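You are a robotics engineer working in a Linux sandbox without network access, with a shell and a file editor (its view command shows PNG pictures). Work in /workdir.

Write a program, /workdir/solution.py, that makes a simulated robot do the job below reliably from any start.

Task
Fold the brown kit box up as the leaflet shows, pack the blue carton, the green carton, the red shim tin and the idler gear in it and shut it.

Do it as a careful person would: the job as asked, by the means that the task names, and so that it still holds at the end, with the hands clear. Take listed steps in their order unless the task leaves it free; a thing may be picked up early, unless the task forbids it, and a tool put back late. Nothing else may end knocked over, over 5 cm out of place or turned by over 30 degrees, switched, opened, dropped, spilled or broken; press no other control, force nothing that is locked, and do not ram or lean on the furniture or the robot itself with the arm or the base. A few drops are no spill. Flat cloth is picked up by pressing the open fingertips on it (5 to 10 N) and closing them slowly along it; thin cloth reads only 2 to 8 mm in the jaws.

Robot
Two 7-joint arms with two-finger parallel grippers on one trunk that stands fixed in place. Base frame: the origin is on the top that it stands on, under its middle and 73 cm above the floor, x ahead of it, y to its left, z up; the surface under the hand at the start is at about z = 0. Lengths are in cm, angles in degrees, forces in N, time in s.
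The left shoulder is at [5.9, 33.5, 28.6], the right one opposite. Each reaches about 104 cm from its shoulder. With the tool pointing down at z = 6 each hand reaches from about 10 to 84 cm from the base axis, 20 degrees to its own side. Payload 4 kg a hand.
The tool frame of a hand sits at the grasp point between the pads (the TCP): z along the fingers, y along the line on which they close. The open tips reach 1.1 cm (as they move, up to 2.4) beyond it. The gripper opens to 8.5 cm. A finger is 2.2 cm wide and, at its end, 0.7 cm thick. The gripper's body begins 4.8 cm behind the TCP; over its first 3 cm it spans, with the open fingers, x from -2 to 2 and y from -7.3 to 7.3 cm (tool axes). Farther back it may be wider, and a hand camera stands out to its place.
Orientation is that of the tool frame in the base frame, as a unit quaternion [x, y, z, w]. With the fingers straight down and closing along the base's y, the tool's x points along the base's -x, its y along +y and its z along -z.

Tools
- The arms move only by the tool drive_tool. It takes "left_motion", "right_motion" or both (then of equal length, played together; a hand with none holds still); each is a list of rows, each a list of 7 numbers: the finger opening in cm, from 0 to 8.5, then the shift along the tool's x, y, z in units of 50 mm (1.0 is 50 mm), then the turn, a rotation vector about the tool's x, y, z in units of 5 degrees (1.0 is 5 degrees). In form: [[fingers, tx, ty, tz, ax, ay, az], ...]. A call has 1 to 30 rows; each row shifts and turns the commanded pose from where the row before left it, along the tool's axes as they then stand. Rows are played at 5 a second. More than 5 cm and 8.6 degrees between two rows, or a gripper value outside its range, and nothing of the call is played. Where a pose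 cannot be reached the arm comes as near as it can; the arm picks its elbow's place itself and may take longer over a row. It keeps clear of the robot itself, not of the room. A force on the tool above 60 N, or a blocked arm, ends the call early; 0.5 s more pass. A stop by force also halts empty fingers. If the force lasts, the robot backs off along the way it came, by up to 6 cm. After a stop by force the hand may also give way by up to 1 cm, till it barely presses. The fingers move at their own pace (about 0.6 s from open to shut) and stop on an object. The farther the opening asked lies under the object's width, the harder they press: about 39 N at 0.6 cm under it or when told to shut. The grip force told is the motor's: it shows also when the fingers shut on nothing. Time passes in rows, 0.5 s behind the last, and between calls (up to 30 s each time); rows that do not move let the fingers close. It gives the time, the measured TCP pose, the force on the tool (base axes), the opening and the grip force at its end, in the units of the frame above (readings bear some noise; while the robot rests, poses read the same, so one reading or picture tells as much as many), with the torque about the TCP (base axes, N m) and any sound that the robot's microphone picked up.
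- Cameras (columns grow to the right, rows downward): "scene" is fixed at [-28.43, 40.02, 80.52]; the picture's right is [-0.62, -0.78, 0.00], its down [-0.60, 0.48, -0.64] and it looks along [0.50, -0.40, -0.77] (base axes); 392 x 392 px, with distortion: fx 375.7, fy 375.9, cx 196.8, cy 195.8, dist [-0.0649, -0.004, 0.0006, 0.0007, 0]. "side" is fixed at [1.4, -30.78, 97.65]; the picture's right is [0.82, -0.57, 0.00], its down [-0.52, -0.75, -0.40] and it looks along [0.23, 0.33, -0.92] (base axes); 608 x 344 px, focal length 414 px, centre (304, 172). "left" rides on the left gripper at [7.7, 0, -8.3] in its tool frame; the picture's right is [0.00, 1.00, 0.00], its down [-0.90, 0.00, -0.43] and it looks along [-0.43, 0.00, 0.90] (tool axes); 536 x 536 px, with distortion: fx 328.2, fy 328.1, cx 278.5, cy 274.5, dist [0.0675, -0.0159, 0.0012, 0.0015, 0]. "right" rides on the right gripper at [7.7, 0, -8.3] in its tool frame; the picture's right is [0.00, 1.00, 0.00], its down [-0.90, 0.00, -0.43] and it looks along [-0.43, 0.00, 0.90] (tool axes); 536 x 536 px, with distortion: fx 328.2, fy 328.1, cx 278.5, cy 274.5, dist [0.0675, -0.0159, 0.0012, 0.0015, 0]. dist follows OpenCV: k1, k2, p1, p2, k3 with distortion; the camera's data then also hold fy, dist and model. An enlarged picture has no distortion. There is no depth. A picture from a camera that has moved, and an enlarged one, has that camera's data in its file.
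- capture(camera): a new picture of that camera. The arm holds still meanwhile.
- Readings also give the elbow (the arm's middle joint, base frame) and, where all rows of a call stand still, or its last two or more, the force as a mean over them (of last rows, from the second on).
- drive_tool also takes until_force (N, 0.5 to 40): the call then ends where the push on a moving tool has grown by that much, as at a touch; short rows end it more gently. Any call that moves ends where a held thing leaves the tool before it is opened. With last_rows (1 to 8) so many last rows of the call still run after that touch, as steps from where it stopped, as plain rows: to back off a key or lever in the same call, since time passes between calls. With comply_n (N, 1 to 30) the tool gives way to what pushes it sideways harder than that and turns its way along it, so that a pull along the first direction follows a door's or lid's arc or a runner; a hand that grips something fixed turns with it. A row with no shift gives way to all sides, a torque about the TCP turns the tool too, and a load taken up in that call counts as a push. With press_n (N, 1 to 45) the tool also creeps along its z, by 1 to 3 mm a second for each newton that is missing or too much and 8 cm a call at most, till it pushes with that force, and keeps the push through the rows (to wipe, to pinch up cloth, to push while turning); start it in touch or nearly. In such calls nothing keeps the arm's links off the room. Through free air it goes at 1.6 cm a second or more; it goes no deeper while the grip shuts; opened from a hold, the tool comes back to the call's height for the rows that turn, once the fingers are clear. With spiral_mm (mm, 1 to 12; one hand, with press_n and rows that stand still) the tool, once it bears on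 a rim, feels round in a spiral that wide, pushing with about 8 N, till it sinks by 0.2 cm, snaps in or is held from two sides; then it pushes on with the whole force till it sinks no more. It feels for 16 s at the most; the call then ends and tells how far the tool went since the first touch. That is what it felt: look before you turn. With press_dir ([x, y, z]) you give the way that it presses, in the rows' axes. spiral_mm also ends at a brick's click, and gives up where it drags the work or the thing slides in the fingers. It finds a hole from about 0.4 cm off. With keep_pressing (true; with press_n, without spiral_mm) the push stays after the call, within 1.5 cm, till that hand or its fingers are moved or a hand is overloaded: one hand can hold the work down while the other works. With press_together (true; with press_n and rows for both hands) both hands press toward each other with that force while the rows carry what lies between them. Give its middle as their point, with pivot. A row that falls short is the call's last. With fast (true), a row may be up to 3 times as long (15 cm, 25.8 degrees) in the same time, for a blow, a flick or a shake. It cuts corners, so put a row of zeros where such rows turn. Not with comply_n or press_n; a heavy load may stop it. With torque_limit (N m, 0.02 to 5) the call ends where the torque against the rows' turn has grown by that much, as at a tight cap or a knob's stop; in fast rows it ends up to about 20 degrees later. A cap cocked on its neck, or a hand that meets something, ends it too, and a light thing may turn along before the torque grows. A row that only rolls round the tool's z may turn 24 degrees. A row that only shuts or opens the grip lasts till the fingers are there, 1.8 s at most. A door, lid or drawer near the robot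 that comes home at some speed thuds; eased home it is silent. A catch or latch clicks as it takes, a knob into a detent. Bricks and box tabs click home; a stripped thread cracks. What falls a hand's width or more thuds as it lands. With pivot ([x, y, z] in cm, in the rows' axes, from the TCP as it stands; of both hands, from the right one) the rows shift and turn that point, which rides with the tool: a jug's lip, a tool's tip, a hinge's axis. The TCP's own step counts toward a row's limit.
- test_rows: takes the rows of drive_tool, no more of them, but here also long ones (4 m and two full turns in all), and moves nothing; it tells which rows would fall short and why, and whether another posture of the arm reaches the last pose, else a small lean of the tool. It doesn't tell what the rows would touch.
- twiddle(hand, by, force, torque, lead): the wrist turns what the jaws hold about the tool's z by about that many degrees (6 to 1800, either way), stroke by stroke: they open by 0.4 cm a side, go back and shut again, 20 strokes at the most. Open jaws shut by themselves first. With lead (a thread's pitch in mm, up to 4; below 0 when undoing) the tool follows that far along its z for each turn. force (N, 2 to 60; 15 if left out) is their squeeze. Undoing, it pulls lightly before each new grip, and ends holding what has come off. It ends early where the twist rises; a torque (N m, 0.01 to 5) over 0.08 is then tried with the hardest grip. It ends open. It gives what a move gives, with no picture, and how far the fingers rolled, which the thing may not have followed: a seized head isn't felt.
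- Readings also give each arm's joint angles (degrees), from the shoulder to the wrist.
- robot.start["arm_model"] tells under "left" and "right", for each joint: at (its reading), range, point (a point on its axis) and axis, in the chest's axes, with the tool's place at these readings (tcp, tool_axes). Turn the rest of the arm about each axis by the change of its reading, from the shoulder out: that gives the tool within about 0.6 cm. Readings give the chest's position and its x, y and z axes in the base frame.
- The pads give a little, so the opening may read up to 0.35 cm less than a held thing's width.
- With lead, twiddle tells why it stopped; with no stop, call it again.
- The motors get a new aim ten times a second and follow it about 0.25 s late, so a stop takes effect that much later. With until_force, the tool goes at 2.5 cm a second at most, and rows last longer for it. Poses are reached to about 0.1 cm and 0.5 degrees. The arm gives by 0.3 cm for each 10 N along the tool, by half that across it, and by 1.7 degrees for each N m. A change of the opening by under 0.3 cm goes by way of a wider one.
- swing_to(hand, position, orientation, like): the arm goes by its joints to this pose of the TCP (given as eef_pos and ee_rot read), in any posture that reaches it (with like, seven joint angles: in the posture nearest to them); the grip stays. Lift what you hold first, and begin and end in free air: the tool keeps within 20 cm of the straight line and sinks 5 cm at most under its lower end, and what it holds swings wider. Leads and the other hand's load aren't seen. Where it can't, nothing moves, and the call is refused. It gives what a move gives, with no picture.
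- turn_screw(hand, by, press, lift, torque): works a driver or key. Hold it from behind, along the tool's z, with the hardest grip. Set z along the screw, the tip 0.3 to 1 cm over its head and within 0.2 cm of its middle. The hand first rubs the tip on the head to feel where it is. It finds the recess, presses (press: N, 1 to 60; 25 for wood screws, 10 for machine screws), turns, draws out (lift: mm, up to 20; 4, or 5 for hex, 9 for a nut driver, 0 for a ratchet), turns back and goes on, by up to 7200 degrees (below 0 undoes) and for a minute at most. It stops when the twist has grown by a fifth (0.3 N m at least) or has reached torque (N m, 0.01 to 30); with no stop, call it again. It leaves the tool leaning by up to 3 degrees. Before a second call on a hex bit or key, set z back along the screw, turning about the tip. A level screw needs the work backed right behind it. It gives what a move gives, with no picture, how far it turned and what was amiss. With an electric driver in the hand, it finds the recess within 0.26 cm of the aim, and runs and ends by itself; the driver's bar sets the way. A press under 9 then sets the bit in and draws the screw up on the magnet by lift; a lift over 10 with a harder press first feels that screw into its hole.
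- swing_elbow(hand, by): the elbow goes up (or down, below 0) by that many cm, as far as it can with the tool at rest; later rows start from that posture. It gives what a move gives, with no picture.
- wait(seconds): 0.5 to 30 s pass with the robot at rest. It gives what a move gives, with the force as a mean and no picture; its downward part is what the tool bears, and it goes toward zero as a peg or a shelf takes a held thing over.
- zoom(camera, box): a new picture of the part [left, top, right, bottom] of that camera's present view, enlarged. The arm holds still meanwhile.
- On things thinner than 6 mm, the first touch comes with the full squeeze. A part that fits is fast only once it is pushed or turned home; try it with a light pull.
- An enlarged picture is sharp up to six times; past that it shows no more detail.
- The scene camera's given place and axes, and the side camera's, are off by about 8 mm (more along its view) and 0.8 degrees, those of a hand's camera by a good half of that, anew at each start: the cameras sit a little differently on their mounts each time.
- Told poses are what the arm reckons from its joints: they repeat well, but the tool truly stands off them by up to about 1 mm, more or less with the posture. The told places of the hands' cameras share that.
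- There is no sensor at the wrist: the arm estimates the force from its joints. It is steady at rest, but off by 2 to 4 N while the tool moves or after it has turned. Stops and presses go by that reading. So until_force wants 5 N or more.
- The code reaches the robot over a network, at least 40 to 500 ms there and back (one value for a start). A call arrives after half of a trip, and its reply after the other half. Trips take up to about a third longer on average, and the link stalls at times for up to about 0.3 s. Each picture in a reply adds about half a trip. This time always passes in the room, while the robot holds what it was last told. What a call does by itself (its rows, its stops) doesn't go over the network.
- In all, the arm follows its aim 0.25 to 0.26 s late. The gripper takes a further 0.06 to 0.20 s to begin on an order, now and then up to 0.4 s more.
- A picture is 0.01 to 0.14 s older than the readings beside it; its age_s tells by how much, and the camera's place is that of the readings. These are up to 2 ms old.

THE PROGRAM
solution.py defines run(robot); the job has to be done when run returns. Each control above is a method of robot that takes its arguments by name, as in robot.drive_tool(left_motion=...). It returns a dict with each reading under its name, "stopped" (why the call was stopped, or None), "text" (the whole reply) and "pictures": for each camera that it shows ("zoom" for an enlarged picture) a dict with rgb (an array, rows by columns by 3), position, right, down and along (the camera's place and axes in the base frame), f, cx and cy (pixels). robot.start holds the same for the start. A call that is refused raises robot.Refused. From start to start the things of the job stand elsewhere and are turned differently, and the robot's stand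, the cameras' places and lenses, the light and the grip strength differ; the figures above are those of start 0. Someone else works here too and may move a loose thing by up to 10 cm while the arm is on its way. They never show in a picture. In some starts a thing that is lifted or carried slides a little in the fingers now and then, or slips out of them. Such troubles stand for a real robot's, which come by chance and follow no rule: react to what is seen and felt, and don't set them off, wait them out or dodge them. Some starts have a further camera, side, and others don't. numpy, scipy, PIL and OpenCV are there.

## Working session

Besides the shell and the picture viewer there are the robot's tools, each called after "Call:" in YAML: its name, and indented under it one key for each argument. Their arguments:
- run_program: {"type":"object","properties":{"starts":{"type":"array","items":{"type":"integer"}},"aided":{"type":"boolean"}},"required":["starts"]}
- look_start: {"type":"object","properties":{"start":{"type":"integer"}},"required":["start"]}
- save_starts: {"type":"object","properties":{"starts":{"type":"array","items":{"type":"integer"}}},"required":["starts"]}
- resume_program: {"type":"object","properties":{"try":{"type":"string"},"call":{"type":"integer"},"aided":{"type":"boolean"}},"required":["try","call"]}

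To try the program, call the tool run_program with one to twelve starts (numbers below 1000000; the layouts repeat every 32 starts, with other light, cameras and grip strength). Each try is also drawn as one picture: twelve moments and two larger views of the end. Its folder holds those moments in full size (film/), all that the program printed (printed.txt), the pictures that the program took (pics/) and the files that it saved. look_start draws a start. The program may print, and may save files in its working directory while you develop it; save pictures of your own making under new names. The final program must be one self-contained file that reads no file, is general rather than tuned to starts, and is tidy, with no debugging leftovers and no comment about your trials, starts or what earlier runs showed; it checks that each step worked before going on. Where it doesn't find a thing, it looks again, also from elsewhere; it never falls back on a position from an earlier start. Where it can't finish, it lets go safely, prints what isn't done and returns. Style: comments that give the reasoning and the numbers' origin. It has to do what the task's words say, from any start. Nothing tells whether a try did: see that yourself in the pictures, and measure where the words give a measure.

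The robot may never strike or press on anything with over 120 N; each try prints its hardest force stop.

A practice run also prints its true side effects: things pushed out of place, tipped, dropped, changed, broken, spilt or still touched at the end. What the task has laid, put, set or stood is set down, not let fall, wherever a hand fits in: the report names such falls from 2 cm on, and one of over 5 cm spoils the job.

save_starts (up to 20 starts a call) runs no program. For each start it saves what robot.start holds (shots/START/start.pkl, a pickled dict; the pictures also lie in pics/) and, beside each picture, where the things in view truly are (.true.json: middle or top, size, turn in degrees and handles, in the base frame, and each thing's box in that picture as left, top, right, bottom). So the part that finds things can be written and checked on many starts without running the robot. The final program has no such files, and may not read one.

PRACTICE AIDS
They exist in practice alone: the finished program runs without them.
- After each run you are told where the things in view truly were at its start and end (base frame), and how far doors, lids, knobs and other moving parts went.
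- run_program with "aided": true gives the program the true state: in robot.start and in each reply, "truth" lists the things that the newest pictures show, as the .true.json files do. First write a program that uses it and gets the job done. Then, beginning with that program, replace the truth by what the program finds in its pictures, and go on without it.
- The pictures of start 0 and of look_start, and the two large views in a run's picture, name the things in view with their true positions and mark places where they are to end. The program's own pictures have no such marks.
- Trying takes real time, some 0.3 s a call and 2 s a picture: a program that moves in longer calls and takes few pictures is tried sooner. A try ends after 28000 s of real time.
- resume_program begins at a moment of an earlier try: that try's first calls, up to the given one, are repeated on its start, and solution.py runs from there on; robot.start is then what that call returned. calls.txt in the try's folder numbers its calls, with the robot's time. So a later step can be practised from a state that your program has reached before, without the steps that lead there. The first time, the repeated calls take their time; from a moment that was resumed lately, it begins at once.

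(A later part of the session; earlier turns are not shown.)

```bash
LID_PLACE = Frame(34.5, 0, 0)       # the flat lid can rise past the trunk
WING_PLACE = Frame(33, 0, 0)
PACK_PLACE = Frame(30.5, -1.5, 20)  # turned, so that hands pass both the leaflet and the trunk


E
cat > 4_job.py <<'E'
# ---------------------------------------------------------------- folding

def hold_down(box, x, y, R, force):
    """Waypoints that press the shut fingers on the box's bottom (the arm gives 0.03 cm per N)."""
    corner = abs(R[2, 0]) * HALF_WIDTH + abs(R[2, 1]) * PAD
    touch = CARD + corner
    return [box.way((x, y, 8), R), box.way((x, y, touch + 0.6), R),
            box.way((x, y, touch - 0.15 - 0.032 * force), R, step=0.4)]


def edge_lift(box, hinge, outward, width, half):
    """Waypoints that bring upright, shut fingers to a flat panel's cut edge, and that raise it.

    Nothing fits under the card.  The fingertip stands on the table and is driven 0.6 cm
    'into' the edge, which presses with some 12 N; friction then takes the edge up, and must
    do so briskly, since it creeps off the pad.  From 45 degrees on the tip is under the panel.
    """
    def tip(r, z, step=4.5):
        return box.way((*(hinge + outward * (r + half)), z), down(), step=step)

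    approach = [tip(width + 0.7, 8), tip(width + 0.7, 0.7), tip(width + 0.6, -0.08, 0.35)]
    lift = [tip(width - 0.6, -0.08, 0.35)]
    lift += [tip(*polar(width - bite, angle))
             for angle, bite in ((5, 0.65), (12, 0.8), (20, 0.9), (28, 0.9), (36, 0.9), (45, 0.9))]
    return approach, lift


def drag(arms, box, goal):
    """Slide the flat blank with the fingertips of both hands, 18 cm apart."""
    middle = (np.clip(box.local((24, 0, 0))[0], -5.5, 3), 0, 0)     # on the card at any heading
    start, swivel = box.world(middle), wrap(goal.heading - box.heading)
    shift = goal.world(middle) - start

    def tip(s, share, z, step):
        hands = Frame(*(start + share * shift)[:2], (share - 0.55) * swivel)
        return hands.way((0, s * 9, z), down(), step=step)

    # The card creeps under the pads, so the hands go a tenth farther.
    arms.move({s: [tip(s, 0, 6, 4.5), tip(s, 0, 0.9, 4.5), tip(s, 0, -0.1, 0.4)]
               + [tip(s, share, -0.1, 1.5) for share in np.linspace(0, 1.1, 7)[1:]]
               + [tip(s, 1.1, -0.1, 1), tip(s, 1.1, 5, 4.5)] for s in SIDES})


def raise_side(arms, box, s):
    """Stand up one side wall.  140 degrees leave it near 80; more would crush its ears."""
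    x = 3   # ahead of the middle, where the wrists have room
    approach, lift = edge_lift(box, vec(x, s * WALL_Y), vec(0, s), WALL, PAD)

    def behind(angle):
        y, z = polar(3.6, angle) + polar(CARD / 2, angle - 90)
        return box.way((x, s * (WALL_Y + y + PAD), z + CARD / 2), down())

    arms.move({s: approach, -s: hold_down(box, x, -s * 3, down(y=-s * 20), 25)})
    arms.move({s: lift + [behind(a) for a in np.linspace(55, 143, 8)]}, wait=2.2)
    arms.move({s: [behind(a) for a in (120, 100, 80, 65)] + [box.way((x, s * 12, 8), down())],
               -s: [arms.aim[-s]] * 4 + [arms.above(-s, 8)]})


def fold_front_ear(arms, box, s):
    def behind(angle, z=1.5):
        return box.way((EAR_X + 3.8 * cos(angle) + HALF_WIDTH * sin(angle),
                        s * (WALL_Y + CARD / 2 - 3.8 * sin(angle) + PAD * cos(angle)), z), down())

    arms.move({s: [behind(-45, 8), behind(-45)], -s: hold_down(box, 0, -s * 3, down(y=-s * 20), 20)})
    arms.move({s: [behind(a) for a in np.linspace(-20, 135, 8)]}, wait=2)
    arms.move({s: [behind(100), behind(70, 2), behind(70, 8)],
               -s: [arms.aim[-s]] * 2 + [arms.above(-s, 8)]})


def roll_front(arms, box):
    """Raise the front wall and roll its inner wall over the ears, down to the bottom."""
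    def tip(x, z, edge, step=0.7):
        return box.way((x, 0, z), down(), step=step, at=(edge * HALF_WIDTH, 0))

    def on_inner_wall(wall, hook, r):
        """The spot r down the inner wall's back, for the wall's angle and the hook's own."""
        top = (WALL_X, CARD / 2) + polar(TOP_X - WALL_X, wall)
        top += polar(INNER_X - TOP_X, wall + min(hook - 12, 90))
        return top + polar(r, wall + hook) + polar(CARD / 2, wall + hook - 90)

    approach, lift = edge_lift(box, vec(TOP_X, 0), vec(1, 0), END_X - TOP_X, HALF_WIDTH)
    arms.move({LEFT: approach, RIGHT: hold_down(box, -4.5, 0, down(-90, x=-14, y=-14), 38)})
    # The top creases are the weakest: they give first and make a hook, which, pushed
    # from behind, takes the wall up and passes over the ears.
    hook = [tip(*on_inner_wall(*angles, 3.7), -1) for angles in
            ((0, 60), (0, 75), (0, 90), (10, 100), (30, 95), (50, 90), (70, 85), (85, 82), (90, 82))]
    arms.move({LEFT: lift + hook})
    # Rolling the hook down also draws the ears and the sides square.
    arms.move({LEFT: [tip(*on_inner_wall(90, a, 3.2), 1) for a in (88, 105, 120, 135, 150)]})
    # The tabs now scrape on the bottom.  Pushed low down they yield at about 26 N, which
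    # takes an aim 2 cm beyond the wall; they then stay wedged near their slots.
    push = [tip(x, z, 1, 0.4) for x, z in ((4.3, 0.8), (5.4, 1), (6, 1.1), (8.4, 1.1))]
    arms.move({LEFT: push}, wait=0.6)
    arms.move({LEFT: [tip(5, 1.1, 1, 1.5), tip(5, 8, 1, 4.5)],
               RIGHT: [arms.aim[RIGHT], arms.above(RIGHT, 8)]})


def pinch_front(arms, box, s, y=0.0, lean=0.0):
    """Take the box by its three-ply front wall."""
    R = down(s * 90, y=lean)
    arms.move({s: [box.way((DOUBLE_X, y, z), R, 5) for z in (9, 1.3)]})
    if not 2 * CARD < arms.grip(s) < 4 * CARD:
        raise Trouble("the front wall is not rolled over the ears")


def lock_front(arms, box):
    """Squeeze the front wall, which brings the tabs over their slots, and press them home."""
    def over(z, gap, step=4.5):
        return box.way((DOUBLE_X, 0, z), down(90), gap, step)

    pinch_front(arms, box, LEFT)
    arms.grip(LEFT, 3)
    # The wall's top is 4.65 high; aiming 0.6 lower presses with some 15 N.
    arms.move({LEFT: [over(6.5, 3), over(6.5, 0), over(5.3, 0), over(4.05, 0, 0.3), over(4.05, 0), over(8, 0)]})


def carry(arms, box, goal):
    pinch_front(arms, box, LEFT)
    there = goal.way((DOUBLE_X, 0, 1.3), down(90), step=2)
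    arms.move({LEFT: [there]})
    arms.grip(LEFT, 3)
    arms.move({LEFT: [arms.above(LEFT, 7)]})


def fold_back_ear(arms, box, s):
    """Back ears must end square, or they stand on the back wall: that takes about 160 degrees."""
    def behind(angle, z=1.5):
        return box.way((-EAR_X - 3.8 * cos(angle) - 2 * PAD * sin(angle),
                        s * (WALL_Y + CARD / 2 - 3.8 * sin(angle) + HALF_WIDTH * cos(angle)), z), down(s * 90))

    arms.move({s: [behind(-50, 8), behind(-50)],
               -s: hold_down(box, -2, -s * 2, down(-s * 90, x=10, y=-s * 18), 25)})
    arms.move({s: [behind(a) for a in np.linspace(-20, 157, 8)]}, wait=1.6)
    arms.move({s: [behind(100), behind(70, 2), behind(70, 8)],
               -s: [arms.aim[-s]] * 2 + [arms.above(-s, 8)]})


def lid_points(back, lid, flap):
    """(X, z) of the flap's crease and of its cut end, for the three creases' angles."""
    crease = (-WALL_X, CARD / 2) + polar(WALL, 180 - back) + polar(LID, 180 - back - lid)
    return crease, crease + polar(FLAP, 180 - back - lid - flap)


# The upright lid stands a little behind its crease, so that the back wall stays off the ears.
LID_X = -7.3
FLAP_Z = CARD / 2 + WALL + LID


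def on_lid(box, s, z, gap, step=4.5):
    """Astride the upright lid from above, leaning aside to leave room for the other hand."""
    return box.way((LID_X, s * 4, z), down(s * 90, y=s * 22), gap, step)


def pinch_lid(arms, box, s):
    arms.move({s: [on_lid(box, s, FLAP_Z - 2, 2.5, 1.5)]})
    if not CARD / 2 < arms.grip(s) < 2 * CARD:
        raise Trouble("the lid is not in the fingers")


def raise_lid(arms, box, angles):
    """Stand back wall and lid upright at WING_PLACE; the right hand ends holding the lid.

    The left hand tips the box nose down, so that the right one can fork the flap's end in
    mid air; the box is then set down again while that end goes on up.
    """
    nose = vec(WALL_X + CARD / 2, 0, 0)
    chord = lid_points(angles["back"], angles["lid"], angles["flap"])[1] - (-WALL_X, CARD / 2)
    slope, length = 180 - bearing(chord), np.linalg.norm(chord)
    # (tilt, lift, step back): rising and drawing back keeps the hand off what stands ahead.
    tipping = [(10, 1.3, 0), (20, 3.3, 1), (30, 4, 3)] if wrap(slope) < 25 else [(0, 0, 0)]
    home = vec(0, 0, box.x - WING_PLACE.x)

    def tipped(point, tilt, lift, back):
        return nose + turn("y", tilt) @ (vec(*point) - nose) + (-back, 0, lift)

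    def carrier(tip):
        return box.way(tipped((DOUBLE_X, 0, 1.3), *tip), turn("y", tip[0]) @ down(90))

    def fork(tip, angle, offset=(0, 0, -3), gap=8):
        x, z = (-WALL_X, CARD / 2) + polar(length, 180 - angle)
        return box.way(tipped((x, -4.5, z), *tip) + offset, down(-90, y=-15), gap, at=(0, gap / 2))

    pinch_front(arms, box, LEFT)
    top, slope = vec(*tipping[-1]), wrap(slope)
    arms.move({LEFT: [carrier(tip) for tip in tipping], RIGHT: [fork(top, slope, (6, -12, 4))]})
    arms.move({RIGHT: [fork(top, slope, (-1.5, 0, 3)), fork(top, slope, (-1.5, 0, -3))]})
    shares = np.linspace(0, 1, 14)
    arms.move({LEFT: [carrier(top + u * (home - top)) for u in shares],
               RIGHT: [fork(top + u * (home - top), slope + u * (90 - slope)) for u in shares]
               + [fork(home, 90, (-0.3, 0, -3), 2.5)]})
    box = Frame(*box.world((-home[2], 0, 0))[:2], box.heading)
    pinch_lid(arms, box, RIGHT)
    arms.grip(LEFT, 3)
    arms.move({LEFT: [arms.above(LEFT, 8)]})
    return box


def fold_wing(arms, box, s):
    """Fold one wing of the lid, which the other hand holds upright.

    Wings only enter the box if they rest past square, so each is creased flat on the lid.
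    A pinched lid swivels easily; hence the wing is twisted and squeezed, never just pushed.
    """
    crease = vec(LID_X, s * WING_Y, 12.5)

    def pinching(angle, gap, r=2.2):
        Q = turn("z", -s * angle)
        return box.way(crease + Q @ (0, s * r, 0), Q @ down(s * 90, y=s * 14), gap)

    def astride(angle, gap, r=2.2, step=1):
        """One finger on the wing's back, the other behind the lid, the crease between them."""
        out, ahead = polar(r, angle) + polar(CARD / 2, angle - 90)
        R = turn("z", s * min(45, 90 - angle / 2)) @ down(s * 90, y=s * 6)
        return box.way(crease + (ahead, s * out, 0), R, gap, step, at=(-HALF_WIDTH, s * gap / 2))

    def beside(ahead, out, gap):
        return box.way(crease + (ahead, s * out, 0), down(s * 90, y=s * 6), gap)

    arms.move({s: [beside(8, 7, 4), pinching(0, 4, 6.5), pinching(0, 4)]})
    if arms.grip(s) > CARD / 2:
        arms.move({s: [pinching(a, 0) for a in range(8, 113, 8)]})
        arms.move({s: [pinching(104, 1.2), pinching(80, 1.2, 2.4), pinching(56, 1.2, 2.4),
                       pinching(50, 1.2, 6.5), pinching(0, 2, 6.5)]})
    else:
        arms.move({s: [pinching(0, 2, 6.5)]})
    for _ in range(3):
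        arms.move({s: [astride(25, 3.8, 5.5, 2), astride(45, 3.8, step=2), astride(70, 3.8), astride(90, 3.8),
                       astride(110, 3.1), astride(130, 2.4), astride(150, 1.6, 2.4)]})
        arms.move({s: [astride(168, 0.6, 2.6), astride(178, 0, 2.6)]}, wait=2)
        two_ply = 1.6 * CARD < arms.gap(s) < 3.4 * CARD
        arms.move({s: [beside(1.5, -0.4, 4.5), beside(1.8, 0.3, 5.5), beside(1.8, 5, 5.5)]})
        if two_ply:
            return
    raise Trouble("a wing would not fold")


def fold_flap(arms, box):
    """With the lid in the left hand: take the box to PACK_PLACE, crease the flap, lay the lid back."""
    def pinching(angle, gap=0, r=1.3, back=90):
        x, z = lid_points(back, 0, 0)[0] + ((LID_X + WALL_X) * (back == 90), 0)
        Q = turn("y", angle + back - 90)
        return PACK_PLACE.way(vec(x, 3, z) + Q @ (0, 0, r), Q @ down(90, y=0.6 * (back - 40)), gap)

    pinch_front(arms, box, RIGHT, -4, -15)
    arms.move({LEFT: [on_lid(PACK_PLACE, LEFT, FLAP_Z - 2, 0, 1)],
               RIGHT: [PACK_PLACE.way((DOUBLE_X, -4, 1.3), down(-90, y=-15), step=1)]})
    arms.grip(LEFT, 1.5)
    arms.move({LEFT: [pinching(0, 1.5)._replace(step=1)]})
    if arms.grip(LEFT) < CARD / 2:
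        raise Trouble("the flap is not in the fingers")
    # 96 degrees leave the flap at 45, and the back wall by now rests at 40.
    arms.move({LEFT: [pinching(a) for a in range(8, 97, 8)]}, wait=2)
    arms.move({LEFT: [pinching(70)] + [pinching(45, back=b) for b in (90, 80, 70, 60, 50, 42)]})
    arms.move({s: [arms.aim[s]._replace(gap=3)] for s in SIDES}, wait=0.2)
    arms.move({LEFT: [pinching(45, 3, 8, 42)], RIGHT: [arms.above(RIGHT, 8)]})


def shut_lid(arms, box, angles):
    """Swing the lid over, tuck its flap behind the front wall and press it down.

    The left hand's rear finger pushes the lid, 2.2 cm from the flap's crease, while its
    front finger bends the flap.  The right hand keeps the box from sliding: first in front,
    then, against the push on the flap, from behind.
    """
    rear, front = 2.2, 1.7

    def fork(point, gap=8, lean=0, step=2):
        return box.way((point[0], 0, point[1]), down(90, x=lean), gap, step, at=(0, -gap / 2))

    def on_top(slope):
        return (-WALL_X, WALL + CARD / 2) + polar(LID - rear, slope) + polar(CARD / 2, slope + 90)

    def tucking(slope, flap):
        span = (rear, -CARD / 2) + polar(front, -flap) + polar(CARD / 2, 90 - flap)
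        return fork(on_top(slope), np.linalg.norm(span), -slope - bearing(span), 0.7)

    def stop(x, y, z, lean_x, lean_y, step=4.5):
        return box.way((x, y, z), down(-90, x=lean_x, y=lean_y), step=step)

    lid = np.clip(angles["lid"], 0, 50)
    rising = [lid_points(back, lid, 0)[0] - (CARD / 2, rear)
              for back in np.linspace(angles["back"], max(90 - lid, angles["back"]), 6)]
    start = rising[0] - (2, 0)
    arms.move({LEFT: [fork((-8, 22), step=4.5), fork(start + (0, 9), step=4.5), fork(start, step=4.5)],
               RIGHT: [stop(9.5, -10, 10, 8, -30), stop(9, -4, 3, 8, -30), stop(7.9, -4, 3, 8, -30, 0.6)]})
    arms.move({LEFT: [fork(p) for p in rising + [on_top(a) for a in np.linspace(80 - 0.7 * lid, 42, 5)]]})
    arms.move({RIGHT: [stop(9.5, -12, 3, 8, -30), stop(5, -14, 4, 0, -15), stop(-9.5, -12, 4, 0, -8),
                       stop(-9.5, -2, 3, -4, -14), stop(-7.9, -2, 3, -4, -14, 0.6)]})
    arms.move({LEFT: [fork(on_top(33)), fork(on_top(27), 8, -7), fork(on_top(27), 3.8, -14)]})
    arms.move({LEFT: [tucking(*pair) for pair in ((27, 45), (26, 60), (25, 75), (24, 90), (23, 102), (22, 114),
                                                  (22, 114), (18, 114), (15, 114), (11, 114))]})
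    arms.move({LEFT: [fork(on_top(11), 3.3, 20), fork(on_top(11), 5)]
               + [fork(on_top(a), 5, step=0.7) for a in (7, 3, 0, -1, -1)]})
    arms.move({s: [arms.above(s, 8)] for s in SIDES})


E
cat > 5_run.py <<'E'
# ---------------------------------------------------------------- the job

def station(box, s):
    """Where a hand waits and looks: off a front corner, tipped so that it sees past its fingers."""
    return box.way((7, s * 13, 20), turn("z", s * 50) @ down(x=20), OPEN)


def strokes(box):
    """The places through which the flat blank is slid to FLAT_PLACE.

    A blank that lies the wrong way round is turned about the middle of its length, midway
    between the trunk and the leaflet, by as much per stroke as the hands can follow.
    """
    swivel = wrap(FLAT_PLACE.heading - box.heading)
    if abs(swivel) <= 45:
        return [FLAT_PLACE]
    pivot, middle = vec(19, 0), -5.5
    headings = np.linspace(box.heading, box.heading + swivel, int(abs(swivel) // 50) + 2)
    if np.linalg.norm(box.world((middle, 0, 0))[:2] - pivot) < 1.2:
        headings = headings[1:]
    return [Frame(*(pivot - polar(middle, h)), h) for h in headings] + [FLAT_PLACE]


def work_area(box, flat):
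    """(frame, X from, X to, half width) rectangles that the box and the fingers will sweep."""
    area = [(FLAT_PLACE, -28, 21, 13.5), (FLAT_PLACE, 1.5, 4.5, 16.5)]
    if flat:
        places = [box] + strokes(box)
        for a, b in zip(places, places[1:]):
            change = vec(b.x - a.x, b.y - a.y, wrap(b.heading - a.heading))
            for share in np.linspace(0, 1, 7)[1:]:
                between = Frame(*(a + share * change))
                area += [(between, -22.5, 12.2, 13), (between, -27.4, END_X, WALL_Y)]
    return area


def clearance(area, place):
    gaps = []
    for frame, rear, front, half in area:
        x, y, _ = frame.local((place.x, place.y, 0))
        gaps.append(np.hypot(max(rear - x, x - front, 0), max(abs(y) - half, 0)))
    return min(gaps)


class Job:
    # Two rows of two, with room for the fingers between the parts and beside the walls.
    SPOTS = [(x, y) for x in (-3.1, 2.5) for y in (-3.7, 3.7)]

    def __init__(self, robot):
        self.arms = Arms(robot)
        self.eyes = Eyes(self.arms)
        self.wings_done = set()

    @property
    def box(self):
        return self.eyes.box

    @property
    def angles(self):
        return self.eyes.angles

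    def look(self, *creases, near=None):
        """Withdraw both hands and measure the box; `creases` are those that may have moved."""
        near = near or self.box
        stand = Frame(np.clip(near.x, 21, 35), np.clip(near.y, -5, 5), 0)
        self.arms.park({s: [station(stand, s)] for s in SIDES})
        self.eyes.measure(near, creases)

    def let_go(self):
        """Open what holds anything and lift both hands clear of the box."""
        arms = self.arms
        for s in SIDES:
            try:
                if arms.gap(s) > CARD / 2:
                    arms.grip(s, min(arms.gap(s) + 2, OPEN))
                arms.move({s: [arms.above(s, np.clip(25 - arms.aim[s].p[2], 0, 12))]})
            except Trouble as trouble:
                print(f"The {HAND[s]} hand could not rise: {trouble}")

    def achieve(self, what, act, done, creases=(), tries=4):
        """Do a step and look, until it is seen to be done."""
        for _ in range(tries):
            if done():
                return
            near = None
            try:
                near = act()
            except Trouble as trouble:
                print(f"Trouble while trying to {what}: {trouble}")
                self.let_go()
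            self.look(*creases, near=near)
        if not done():
            raise GiveUp(f"could not {what}")

    def is_at(self, place, distance=0.8, angle=3):
        return (np.hypot(self.box.x - place.x, self.box.y - place.y) < distance
                and abs(wrap(self.box.heading - place.heading)) < angle)

    # ---- parts

    def grasps(self, name, part, targets):
        """Ways to take a part to one of `targets`, the most upright first.

        Near an arm's base only a leaning hand, or the other arm, can reach.  The hand leans
        about its closing line only, so that both pads stay level on the low part.
        """
        options = []
        yaws = range(-150, 151, 30) if PARTS[name][1] else wrap(part.heading + np.arange(0, 360, 90))
        for s in SIDES:
            chain, other = self.arms.chain[s], self.arms.chain[-s]
            for yaw in yaws:
                for lean in (0, -12, 12, -24, 24):
                    source = part._replace(heading=yaw)
                    for rank, (target, leans) in enumerate(targets):
                        wrists = [chain.wrist(f.way((0, 0, 0), down(x=lean))) for f in (source, target)]
                        if leans[0] <= lean <= leans[1] and all(
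                                26.5 < np.linalg.norm(w - chain.shoulder) < 69
                                and np.linalg.norm((w - other.shoulder)[:2]) > 15
                                and np.linalg.norm(w[:2]) > 11 for w in wrists):
                            natural = bearing(wrists[0] - chain.shoulder) / 2
                            behind_trunk = max(0, 12 - wrists[0][0]) * (s * part.y < 0)
                            cost = abs(lean) + 0.1 * abs(yaw - natural) + 2 * behind_trunk + 0.01 * rank
                            options.append((cost, s, source, lean, target))
                            break
        return [option[1:] for option in sorted(options)]

    def transfer(self, name, targets, floor):
        """Pick a part up and set it down at the first that suits of (frame, range of leans)."""
        arms = self.arms
        rest = {s: TABLE.way((48, s * 40, 20), down(), OPEN) for s in SIDES}
        part = self.eyes.find_part(name)

        def at(frame, height, gap, step=4.5):
            """The height is that of the pads' lowest corner once they have closed on the part."""
            way = frame.way((0, 0, height + 0.25 + HALF_WIDTH * abs(sin(lean))), down(x=lean), 5, step)
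            return way._replace(gap=gap)

        def via(gap):
            return at(Frame(32, np.clip(part.y, -18, 18), source.heading), 12, gap)

        arms.park({s: [rest[s]] for s in SIDES})
        for s, source, lean, target in self.grasps(name, part, targets)[:16]:
            if arms.can_reach(s, [via(OPEN), at(source, 5, OPEN), at(source, 0, 7.5), at(source, 5, 5),
                                  via(5), at(target, 8, 5), at(target, 0, 5)]):
                break
        else:
            raise Trouble(f"the {name} is out of reach")
        arms.move({s: [via(OPEN), at(source, 5, OPEN)]}, wait=0.2)
        # A last look from right above: the part may have been moved meanwhile.
        source = self.eyes.pinpoint(name, s, source)
        arms.move({s: [at(source, 3, 7.5), at(source, 2.3, 7.5)]})
        arms.move({s: [at(source, 0, 7.5, 0.5)]}, until_force=12)
        size = PARTS[name][0]
        width = arms.grip(s)
        if not size[1] - 0.6 < width < size[0] + 0.4:
            raise Trouble(f"the {name} is not squarely in the fingers")
        arms.move({s: [at(source, 5, 0, 2.5), via(0), at(target, 8, 0), at(target, floor + 1.8, 0, 3)]})
        if arms.gap(s) < width - 1:
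            raise Trouble(f"the {name} slipped out")
        # The part may have slid down in the fingers, so feel for the ground.
        arms.move({s: [at(target, floor, 0, 0.4)]}, until_force=8)
        arms.grip(s, width + 1.1)
        arms.move({s: [arms.above(s, 14)]})
        self.eyes.parts[name] = target

    def clear_table(self, flat=False):
        """Set aside the parts that lie where the blank or the folding fingers will pass."""
        area = work_area(self.box, flat)

        def set_aside(name):
            part = self.eyes.parts[name]
            others = [p for n, p in self.eyes.parts.items() if n != name]
            free = [Frame(x, s * y, 0) for x in (18, 22, 26, 30) for y in range(22, 40, 3) for s in SIDES]
            free = [f for f in free if clearance(area, f) > 4.5
                    and all(np.hypot(f.x - p.x, f.y - p.y) > 9.5 for p in others)]
            free.sort(key=lambda f: np.hypot(f.x - 30, f.y - part.y))
            self.transfer(name, [(f, (-24, 24)) for f in free], 0)

        for name, (size, is_round) in PARTS.items():
            radius = size[0] / 2 if is_round else np.hypot(*size[:2]) / 2
            self.achieve(f"set the {name} aside", lambda: set_aside(name),
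                         lambda: clearance(area, self.eyes.parts[name]) > radius)

    def is_packed(self, name):
        part = self.eyes.parts[name]
        x, y, _ = self.box.local((part.x, part.y, 0))
        return -4.7 < x < 3.6 and abs(y) < 5.6

    def pack(self):
        def put_in(name):
            others = [p for n, p in self.eyes.parts.items() if n != name]
            targets = []
            for x, y in self.SPOTS:
                spot = Frame(*self.box.world((x, y, 0))[:2], self.box.heading)
                if all(np.hypot(spot.x - p.x, spot.y - p.y) > 4.6 for p in others):
                    # The hand may lean far only away from the nearer wall.
                    targets.append((spot, (-12, 24) if x < 0 else (-24, 12)))
            self.transfer(name, targets, CARD)

        def room(name):
            part = self.eyes.parts[name]
            return min(np.hypot(*(self.arms.chain[s].shoulder[:2] - part[:2])) for s in SIDES)

        # Parts close to an arm's base allow the fewest grasps, so they choose their spots first.
        for name in sorted(PARTS, key=room):
            self.achieve(f"pack the {name}", lambda: put_in(name), lambda: self.is_packed(name))

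    # ---- box

    def place_blank(self):
        def stroke():
            goal = strokes(self.box)[0]
            drag(self.arms, self.box, goal)
            return goal

        self.clear_table(flat=True)
        self.achieve("slide the blank into place", stroke, lambda: self.is_at(FLAT_PLACE), tries=12)

    def fold_front(self):
        arms = self.arms

        def roll_and_lock():
            if self.angles["front"] < 80:
                roll_front(arms, self.box)
            arms.move({RIGHT: [station(self.box, RIGHT)]})
            lock_front(arms, self.box)

        arms.clicks = 0
        self.achieve("lock the front wall", roll_and_lock,
                     lambda: arms.clicks >= 2 and self.angles["front"] > 80, FRONT)

    def move_box(self, goal):
        def act():
            carry(self.arms, self.box, goal)
            return goal

        self.achieve("move the box", act, lambda: self.is_at(goal, 1.2, 5))

    def fold_lid(self):
        arms = self.arms

        def act():
            box = self.eyes.box = raise_lid(arms, self.box, self.angles)
            for s in SIDES:
                if s not in self.wings_done:
                    fold_wing(arms, box, s)
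                    self.wings_done.add(s)
                if s == LEFT:
                    arms.move({LEFT: [box.way((LID_X, 13, 23), down(90, y=14), 4), on_lid(box, LEFT, 22.5, 4)]})
                    pinch_lid(arms, box, LEFT)
                    arms.grip(RIGHT, 3)
                    arms.move({RIGHT: [on_lid(box, RIGHT, 19, 3), box.way((LID_X, -15, 19), down(-90, y=-14), 3)]})
            arms.move({RIGHT: [box.way((DOUBLE_X, -11, 12), down(-90, y=-15), 5)]})
            fold_flap(arms, box)
            return PACK_PLACE

        self.achieve("fold the lid's wings and flap", act,
                     lambda: len(self.wings_done) == 2 and self.angles["flap"] > 25, LID_PARTS)

    def fold(self):
        arms = self.arms
        self.eyes.survey()
        self.place_blank()
        for s in SIDES:
            self.clear_table()
            self.achieve("raise a side", lambda: raise_side(arms, self.box, s),
                         lambda: self.angles["side", s] > 65, [("side", s)])
        for s in SIDES:
            self.achieve("fold a front ear", lambda: fold_front_ear(arms, self.box, s),
                         lambda: self.angles["front ear", s] > 60, [("front ear", s), ("side", s)])
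        self.fold_front()
        self.move_box(LID_PLACE)
        for s in SIDES:
            self.achieve("fold a back ear", lambda: fold_back_ear(arms, self.box, s),
                         lambda: self.angles["back ear", s] > 70, [("back ear", s)])
        self.fold_lid()

    def shut(self):
        self.achieve("shut the lid", lambda: shut_lid(self.arms, self.box, self.angles),
                     lambda: self.angles["back"] + self.angles["lid"] > 174, LID_PARTS)


def run(robot):
    job = Job(robot)
    to_do = [("folding the box", job.fold), ("packing the parts", job.pack), ("shutting the lid", job.shut)]
    try:
        while to_do:
            to_do[0][1]()
            to_do.pop(0)
        print("The box is folded, packed and shut.")
    except (GiveUp, Trouble) as reason:
        job.let_go()
        print(f"Stopped: {reason}. Not done: {', '.join(what for what, _ in to_do)}.")
E
cd ..; cat > dev/eyes_truth.py <<'E'
FRONT=['front','top','inner']+[(n,s) for n in('side','front ear') for s in SIDES]
LID_PARTS=['back','lid','flap',('wing',1),('wing',-1)]
class Eyes:
    def __init__(s,arms): s.arms=arms; s.parts={}; s.angles={}; s.box=None
    def upd(s):
        s.box,s.angles,s.parts=truth_state()
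    def shoot(s,tag,cams=('left','right')):
        P={c:s.arms.call('capture',camera=c)['pictures'][c] for c in cams}; keep(tag,P); s.upd()
    def survey(s):
        for k in SIDES: s.arms.swing(k,TABLE.way((28,k*20,24),down(-k*25),OPEN))
        s.shoot('survey',('left','right','scene'))
        s.arms.park({k:[station(FLAT_PLACE,k)] for k in SIDES}); s.shoot('first')
    def measure(s,near,creases): s.shoot('look')
    def find_part(s,n): return s.parts[n]
    def pinpoint(s,n,k,src):
        s.shoot('pin_'+n.split()[0],(HAND[k],)); p=s.parts[n]
        return p._replace(heading=src.heading+(0 if PARTS[n][1] else (p.heading-src.heading+45)%90-45))
E
cat > dev/dbg.py <<'E'


# ======== debug layer
import pickle, time, traceback
def print(*a):
    with open('log.txt','a') as fh: fh.write(' '.join(str(x) for x in a)+'\n')
def f(v,n=1): return str(np.round(np.array(v,float),n).tolist()).replace(', ',',').replace('.0,',',').replace('.0]',']')
TR={}; SEEN={}; G={'n':0,'t':0,'call':0,'w0':time.time()}
NAMES={'front wall':'front','wall top':'top','inner wall':'inner','back wall':'back','lid':'lid','lid flap':'flap'}
for k_,w_ in((1,'right'),(-1,'left')):
    NAMES.update({w_+' side':('side',k_),w_+' front ear':('front ear',k_),w_+' back ear':('back ear',k_),w_+' lid wing':('wing',k_)})
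def short(k): return k if isinstance(k,str) else ''.join(w[0] for w in k[0].split())+'+-'[k[1]<0]
def absorb(r):
    for t in r.get('truth') or []: TR[t['name'].replace('brown kit box','').strip() or 'box']=t
def truth_state():
    b=TR['box']
    return (Frame(*b['centre'][:2],wrap(b['yaw']-90)),{v:TR.get(k,{}).get('now',0) for k,v in NAMES.items()},
            {n:Frame(*TR[n]['centre'][:2],TR[n]['yaw']) for n in PARTS if n in TR})
def keep(tag,P):
    G['n']+=1
    if FAKE: return
    Q={c:{k:(cv2.imencode('.png',v)[1] if k=='rgb' else v) for k,v in p.items()} for c,p in P.items()}
    T=None
    if TR: b,a,p=truth_state(); T=(tuple(b),a,{k:tuple(v) for k,v in p.items()},dict(TR))
    pickle.dump((Q,T),open(f"k{G['n']:02d}_{tag}.pkl",'wb'))
def state(tag):
    o=''
    if TR:
        b,a,_=truth_state()
        o=f(b)+' '+' '.join(f'{short(k)}={v:.0f}' for k,v in a.items() if abs(v-SEEN.get(k,0))>1.5 and not SEEN.update({k:v}))
    print(f"#{G['call']} t{G['t']:.0f} {tag}",o)
FAKE=False; VERBOSE=set(); G['in']=[]
_call=Arms.call
def call(self,control,**kw):
    r=_call(self,control,**kw); absorb(r); G['call']+=1; G['t']=r.get('t',G['t'])
    if r.get('stopped'): print('   STOP',G['call'],str(r['stopped'])[:120])
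    for l in r['text'].split('\n'):
        if 'out of reach' in l or 'heard' in l or 'fall short' in l: print('   NOTE',G['call'],l[:170])
    if control=='drive_tool' and VERBOSE&set(G['in']):
        b=G['job'].box
        state('  . '+' '.join(f"{HAND[s][0]}{f(b.local(self.pose(s)[0]+self.pose(s)[1][:,2]*2.39))}F{f(r[HAND[s]+'_ft_force'],0)}g{self.gap(s)}" for s in SIDES))
    return r
Arms.call=call
def traced(fn):
    def g(*a,**k):
        G['in'].append(fn.__name__)
        try: return fn(*a,**k)
        finally:
            G['in'].pop(); G.setdefault('did',[]).append(fn.__name__)
            if fn.__name__ in('look','raise_lid','fold_wing'): state(','.join(x for x in G.pop('did') if x!='look'))
    return g
for n_ in 'drag raise_side fold_front_ear roll_front lock_front carry fold_back_ear raise_lid fold_wing fold_flap shut_lid'.split(): globals()[n_]=traced(globals()[n_])
Job.look=traced(Job.look); Job.transfer=traced(Job.transfer)
_init=Job.__init__
def init(self,robot): G['job']=self; _init(self,robot)
Job.__init__=init
_run=run
def run(robot):
    absorb(robot.start)
    try: (globals().get('experiment') or _run)(robot)
    except Exception: print(traceback.format_exc())
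    state('end'); print('wall',round(time.time()-G['w0']))
E
cat > dev/fake.py <<'E'
"""offline kinematic check: python3 dev/fake.py START"""
import sys,os,pickle,json,glob,numpy as np
from scipy.spatial.transform import Rotation as Rot
os.makedirs('/tmp/fk',exist_ok=True); os.chdir('/tmp/fk')
src=''.join(open('/workdir/'+p).read() for p in('src/1_base.py','src/2_model.py','dev/eyes_truth.py','src/4_job.py','src/5_run.py','dev/dbg.py'))
M={}; exec(compile(src,'sol','exec'),M); M['FAKE']=True; M['print']=lambda *a:None
st=pickle.load(open('/workdir/shots/31/start.pkl','rb')); Frame=M['Frame']; H=M['HAND']
def body(p,R,g):
    w=5.2+g*.13
    S=[(0,s*(g/2+.6),1.6,.8) for s in(1,-1)]+[(0,s*(g/2+1.6),-2.5,1.6) for s in(1,-1)]+[(0,s*w,-6.3,1.4) for s in(1,-1)]+[(0,0,z,3.9) for z in(-9,-13,-18,-24)]+[(0,0,-31,5)]+[(-3.6,s,z,1.8) for s in(1,-1) for z in(-7.5,-10.5)]+[(7.7,0,-8.6,2),(7,0,-13.5,3)]
    S=np.array(S); return S[:,:3]@R.T+p,S[:,3]
class Fake:
    class Refused(Exception): pass
    def __init__(s):
        s.start=st; s.ch={k:M['Chain'](st,H[k]) for k in(1,-1)}; s.q={k:np.array(st[H[k]+'_joint angles']) for k in(1,-1)}
        s.P={k:list(s.ch[k].forward(s.q[k])[:2])+[8.5] for k in(1,-1)}; s.t=0; s.m={}; s.fake_gap=.9
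    def rd(s):
        r={'stopped':None,'text':'','t':s.t}
        for k in(1,-1):
            p,R,g=s.P[k]; r.update({H[k]+'_eef_pos':p.tolist(),H[k]+'_ee_rot':Rot.from_matrix(R).as_quat().tolist(),H[k]+'_finger_gap':g,H[k]+'_joint angles':s.q[k].tolist()})
        return r
    def lo(s,n,v): s.m[n]=min(s.m.get(n,999),v)
    def drive_tool(s,left_motion=None,right_motion=None,**kw):
        n=len(left_motion or right_motion); s.t+=n*.2+.65
        for i in range(n):
            for k,m in((1,left_motion),(-1,right_motion)):
                if not m: continue
                r=np.array(m[i]); assert np.linalg.norm(r[1:4])<=1 and np.linalg.norm(r[4:])*5<=8.6 and 0<=r[0]<=8.5
                p,R,_=s.P[k]; s.P[k]=[p+R@r[1:4]*5,R@Rot.from_rotvec(np.radians(r[4:]*5)).as_matrix(),r[0]]
                for _ in range(6):
                    p,R,pt,ax=s.ch[k].forward(s.q[k]); e=np.r_[(s.P[k][0]-p)/31,Rot.from_matrix(s.P[k][1]@R.T).as_rotvec()]
                    J=np.r_[np.cross(ax,p-pt).T/31,ax.T]; s.q[k]=s.q[k]+.7*np.degrees(J.T@np.linalg.solve(J@J.T+1e-3*np.eye(6),e))
                h=H[k][0]; q=s.q[k]; s.lo(h+'d',np.linalg.norm(pt[5]-pt[1])); s.lo(h+'j6',q[5]); s.lo(h+'j2',q[1]); s.lo(h+'lim',min(175-abs(q[[0,2,4,6]]).max(),117-abs(q[5])))
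            (a,ra),(b,rb)=body(*s.P[1]),body(*s.P[-1]); s.lo('hh',(np.linalg.norm(a[:,None]-b,axis=2)-ra[:,None]-rb).min())
            c=np.r_[a,b]; rc=np.r_[ra,rb]
            s.lo('pole',min((np.hypot(c[:,0],c[:,1])-2-rc).min(),(np.linalg.norm(np.maximum(abs(c-[0,0,5.5])-[7,4,5.5],0),axis=1)-rc).min()))
            s.lo('leaf',np.hypot(np.maximum(-.8*(c[:,0]-43.3)+.6*c[:,2],0),np.maximum(abs(c[:,1])-31,0)).__sub__(rc).min())
        return s.rd()
    def swing_to(s,hand,position,orientation,like):
        k=1 if hand=='left' else -1; s.q[k]=np.array(like); s.P[k][:2]=np.array(position),Rot.from_quat(orientation).as_matrix(); s.t+=2.5; s.m['swing']=s.m.get('swing',0)+1; return s.rd()
R=Fake(); A=M['Arms'](R)
import inspect
def gap(s):
    n=[x.function for x in inspect.stack(0)[1:4]]
    return .9 if 'pinch_front' in n else .66 if n[0]=='fold_wing' else .3
A.gap=gap
def go(tag,fn,*a,look=None):
    t=R.t; R.m={}; o=fn(A,*a)
    if look: A.park({k:[M['station'](Frame(look.x,look.y,0),k)] for k in(1,-1)})
    print(f'{tag:9s} {R.t-t:3.0f}s',' '.join(f'{k}={v:.0f}' if k[1]=='j' or 'lim' in k else f'{k}={v:.1f}' for k,v in sorted(R.m.items()))); return o
F,L,W,P=[M[k+'_PLACE'] for k in('FLAT','LID','WING','PACK')]
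for k in(1,-1): A.swing(k,M['station'](F,k))
go('drag',M['drag'],Frame(17.2,3.5,-36),F,look=F)
b=Frame(15.1,-2.5,164)
for g in M['strokes'](b): go('turn',M['drag'],b,g,look=F); b=g
for k in(1,-1): go('side',M['raise_side'],F,k,look=F)
for k in(1,-1): go('ear',M['fold_front_ear'],F,k,look=F)
go('roll',M['roll_front'],F); A.move({-1:[M['station'](F,-1)]}); go('lock',M['lock_front'],F,look=F); go('carry',M['carry'],F,L,look=L)
for k in(1,-1): go('bear',M['fold_back_ear'],L,k,look=L)
go('lid',M['raise_lid'],L,dict(back=0,lid=0,flap=0)); go('wing',M['fold_wing'],W,1); go('over',M['hand_over'],W); go('wing',M['fold_wing'],W,-1); go('flap',M['fold_flap'],W,look=P)
go('shut',M['shut_lid'],P,dict(back=40,lid=0,flap=45),look=P); print(R.t)
E
python3 - <<'E'
s=open('/workdir/src/5_run.py').read()
a=s.index("                if s == LEFT:\n                    arms.move({LEFT: [box.way((LID_X, 13"); e=s.index("            fold_flap(arms, box)")
s=s[:a]+"                if s == LEFT:\n                    hand_over(arms, box)\n"+s[e:]
open('/workdir/src/5_run.py','w').write(s)
s=open('/workdir/src/4_job.py').read()
s=s.replace("def fold_flap(",'''def hand_over(arms, box):
    """Pass the upright lid from the right hand to the left."""
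    arms.move({LEFT: [box.way((LID_X, 13, 19), down(90, y=14), 4), on_lid(box, LEFT, 19, 4, 3)]})
    pinch_lid(arms, box, LEFT)
    arms.grip(RIGHT, 3)
    arms.move({RIGHT: [on_lid(box, RIGHT, 19, 3), box.way((LID_X, -15, 19), down(-90, y=-14), 3)]})


def fold_flap(''').replace("    pinch_front(arms, box, RIGHT, -4, -15)","    arms.move({RIGHT: [box.way((DOUBLE_X, -11, 12), down(-90, y=-15), 5)]})\n    pinch_front(arms, box, RIGHT, -4, -15)")
open('/workdir/src/4_job.py','w').write(s)
E
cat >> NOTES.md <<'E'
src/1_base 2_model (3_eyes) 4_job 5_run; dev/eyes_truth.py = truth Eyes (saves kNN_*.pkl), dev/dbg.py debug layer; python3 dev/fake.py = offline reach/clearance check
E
python3 dev/fake.py
```

```text
drag       12s hh=4.8 ld=28.7 leaf=10.1 lj2=11 lj6=11 llim=56 pole=4.5 rd=28.7 rj2=11 rj6=11 rlim=59 swing=1.0
turn        7s hh=4.8 ld=27.3 leaf=16.7 lj2=11 lj6=8 llim=57 pole=7.2 rd=25.1 rj2=11 rj6=5 rlim=57
turn        8s hh=4.8 ld=26.9 leaf=15.5 lj2=10 lj6=8 llim=58 pole=4.2 rd=26.9 rj2=11 rj6=8 rlim=55
turn       13s hh=4.8 ld=26.9 leaf=15.5 lj2=12 lj6=8 llim=60 pole=4.2 rd=26.8 rj2=11 rj6=9 rlim=53 swing=2.0
turn       10s hh=4.8 ld=26.3 leaf=15.1 lj2=10 lj6=7 llim=59 pole=4.5 rd=27.5 rj2=11 rj6=9 rlim=56 swing=1.0
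turn       11s hh=4.8 ld=25.9 leaf=12.4 lj2=11 lj6=6 llim=59 pole=7.8 rd=28.2 rj2=12 rj6=11 rlim=54 swing=1.0
turn       10s hh=4.8 ld=29.2 leaf=13.8 lj2=13 lj6=12 llim=59 pole=10.1 rd=29.1 rj2=11 rj6=11 rlim=57 swing=1.0
side       14s hh=0.5 ld=27.2 leaf=12.0 lj2=11 lj6=8 llim=57 pole=13.2 rd=27.3 rj2=11 rj6=-12 rlim=57
side       14s hh=0.5 ld=27.3 leaf=12.0 lj2=11 lj6=-13 llim=57 pole=13.2 rd=27.2 rj2=11 rj6=8 rlim=57
ear        11s hh=2.3 ld=33.0 leaf=7.6 lj2=11 lj6=19 llim=56 pole=10.2 rd=25.2 rj2=11 rj6=-19 rlim=56
ear        11s hh=2.3 ld=25.2 leaf=7.6 lj2=11 lj6=-20 llim=56 pole=10.2 rd=33.0 rj2=11 rj6=19 rlim=56
roll       20s hh=-0.6 ld=38.7 leaf=0.7 lj2=15 lj6=26 llim=58 pole=2.5 rd=25.5 rj2=7 rj6=-16 rlim=15
lock       13s hh=4.2 ld=37.8 leaf=9.1 lj2=12 lj6=32 llim=53 pole=14.8 rd=39.2 rj2=11 rj6=59 rlim=58 swing=1.0
carry      10s hh=4.3 ld=38.1 leaf=0.5 lj2=12 lj6=28 llim=36 pole=14.8 rd=40.7 rj2=14 rj6=61 rlim=50
bear       10s hh=1.2 ld=29.1 leaf=6.2 lj2=17 lj6=14 llim=34 pole=11.1 rd=38.6 rj2=25 rj6=25 rlim=50
bear       10s hh=1.2 ld=38.6 leaf=6.2 lj2=25 lj6=23 llim=50 pole=11.1 rd=29.1 rj2=16 rj6=15 rlim=39
lid        16s hh=1.2 ld=47.4 leaf=-0.5 lj2=25 lj6=37 llim=38 pole=4.3 rd=29.8 rj2=-19 rj6=26 rlim=23
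wing       19s hh=5.0 ld=27.2 leaf=8.1 lj2=5 lj6=29 llim=-12 pole=15.2
over        6s hh=5.1 ld=31.2 leaf=19.9 lj2=-2 lj6=29 llim=60 pole=16.4 rd=31.4 rj2=-3 rj6=26 rlim=59
wing       18s hh=5.0 leaf=12.7 pole=15.2 rd=27.5 rj2=4 rj6=27 rlim=-26
flap       25s hh=5.1 ld=28.6 leaf=0.7 lj2=1 lj6=14 llim=-21 pole=2.5 rd=34.1 rj2=20 rj6=18 rlim=33 swing=1.0
shut       22s hh=1.6 ld=42.9 leaf=-1.5 lj2=14 lj6=39 llim=-8 pole=4.4 rd=25.6 rj2=12 rj6=0 rlim=50
296.00000000000017
```

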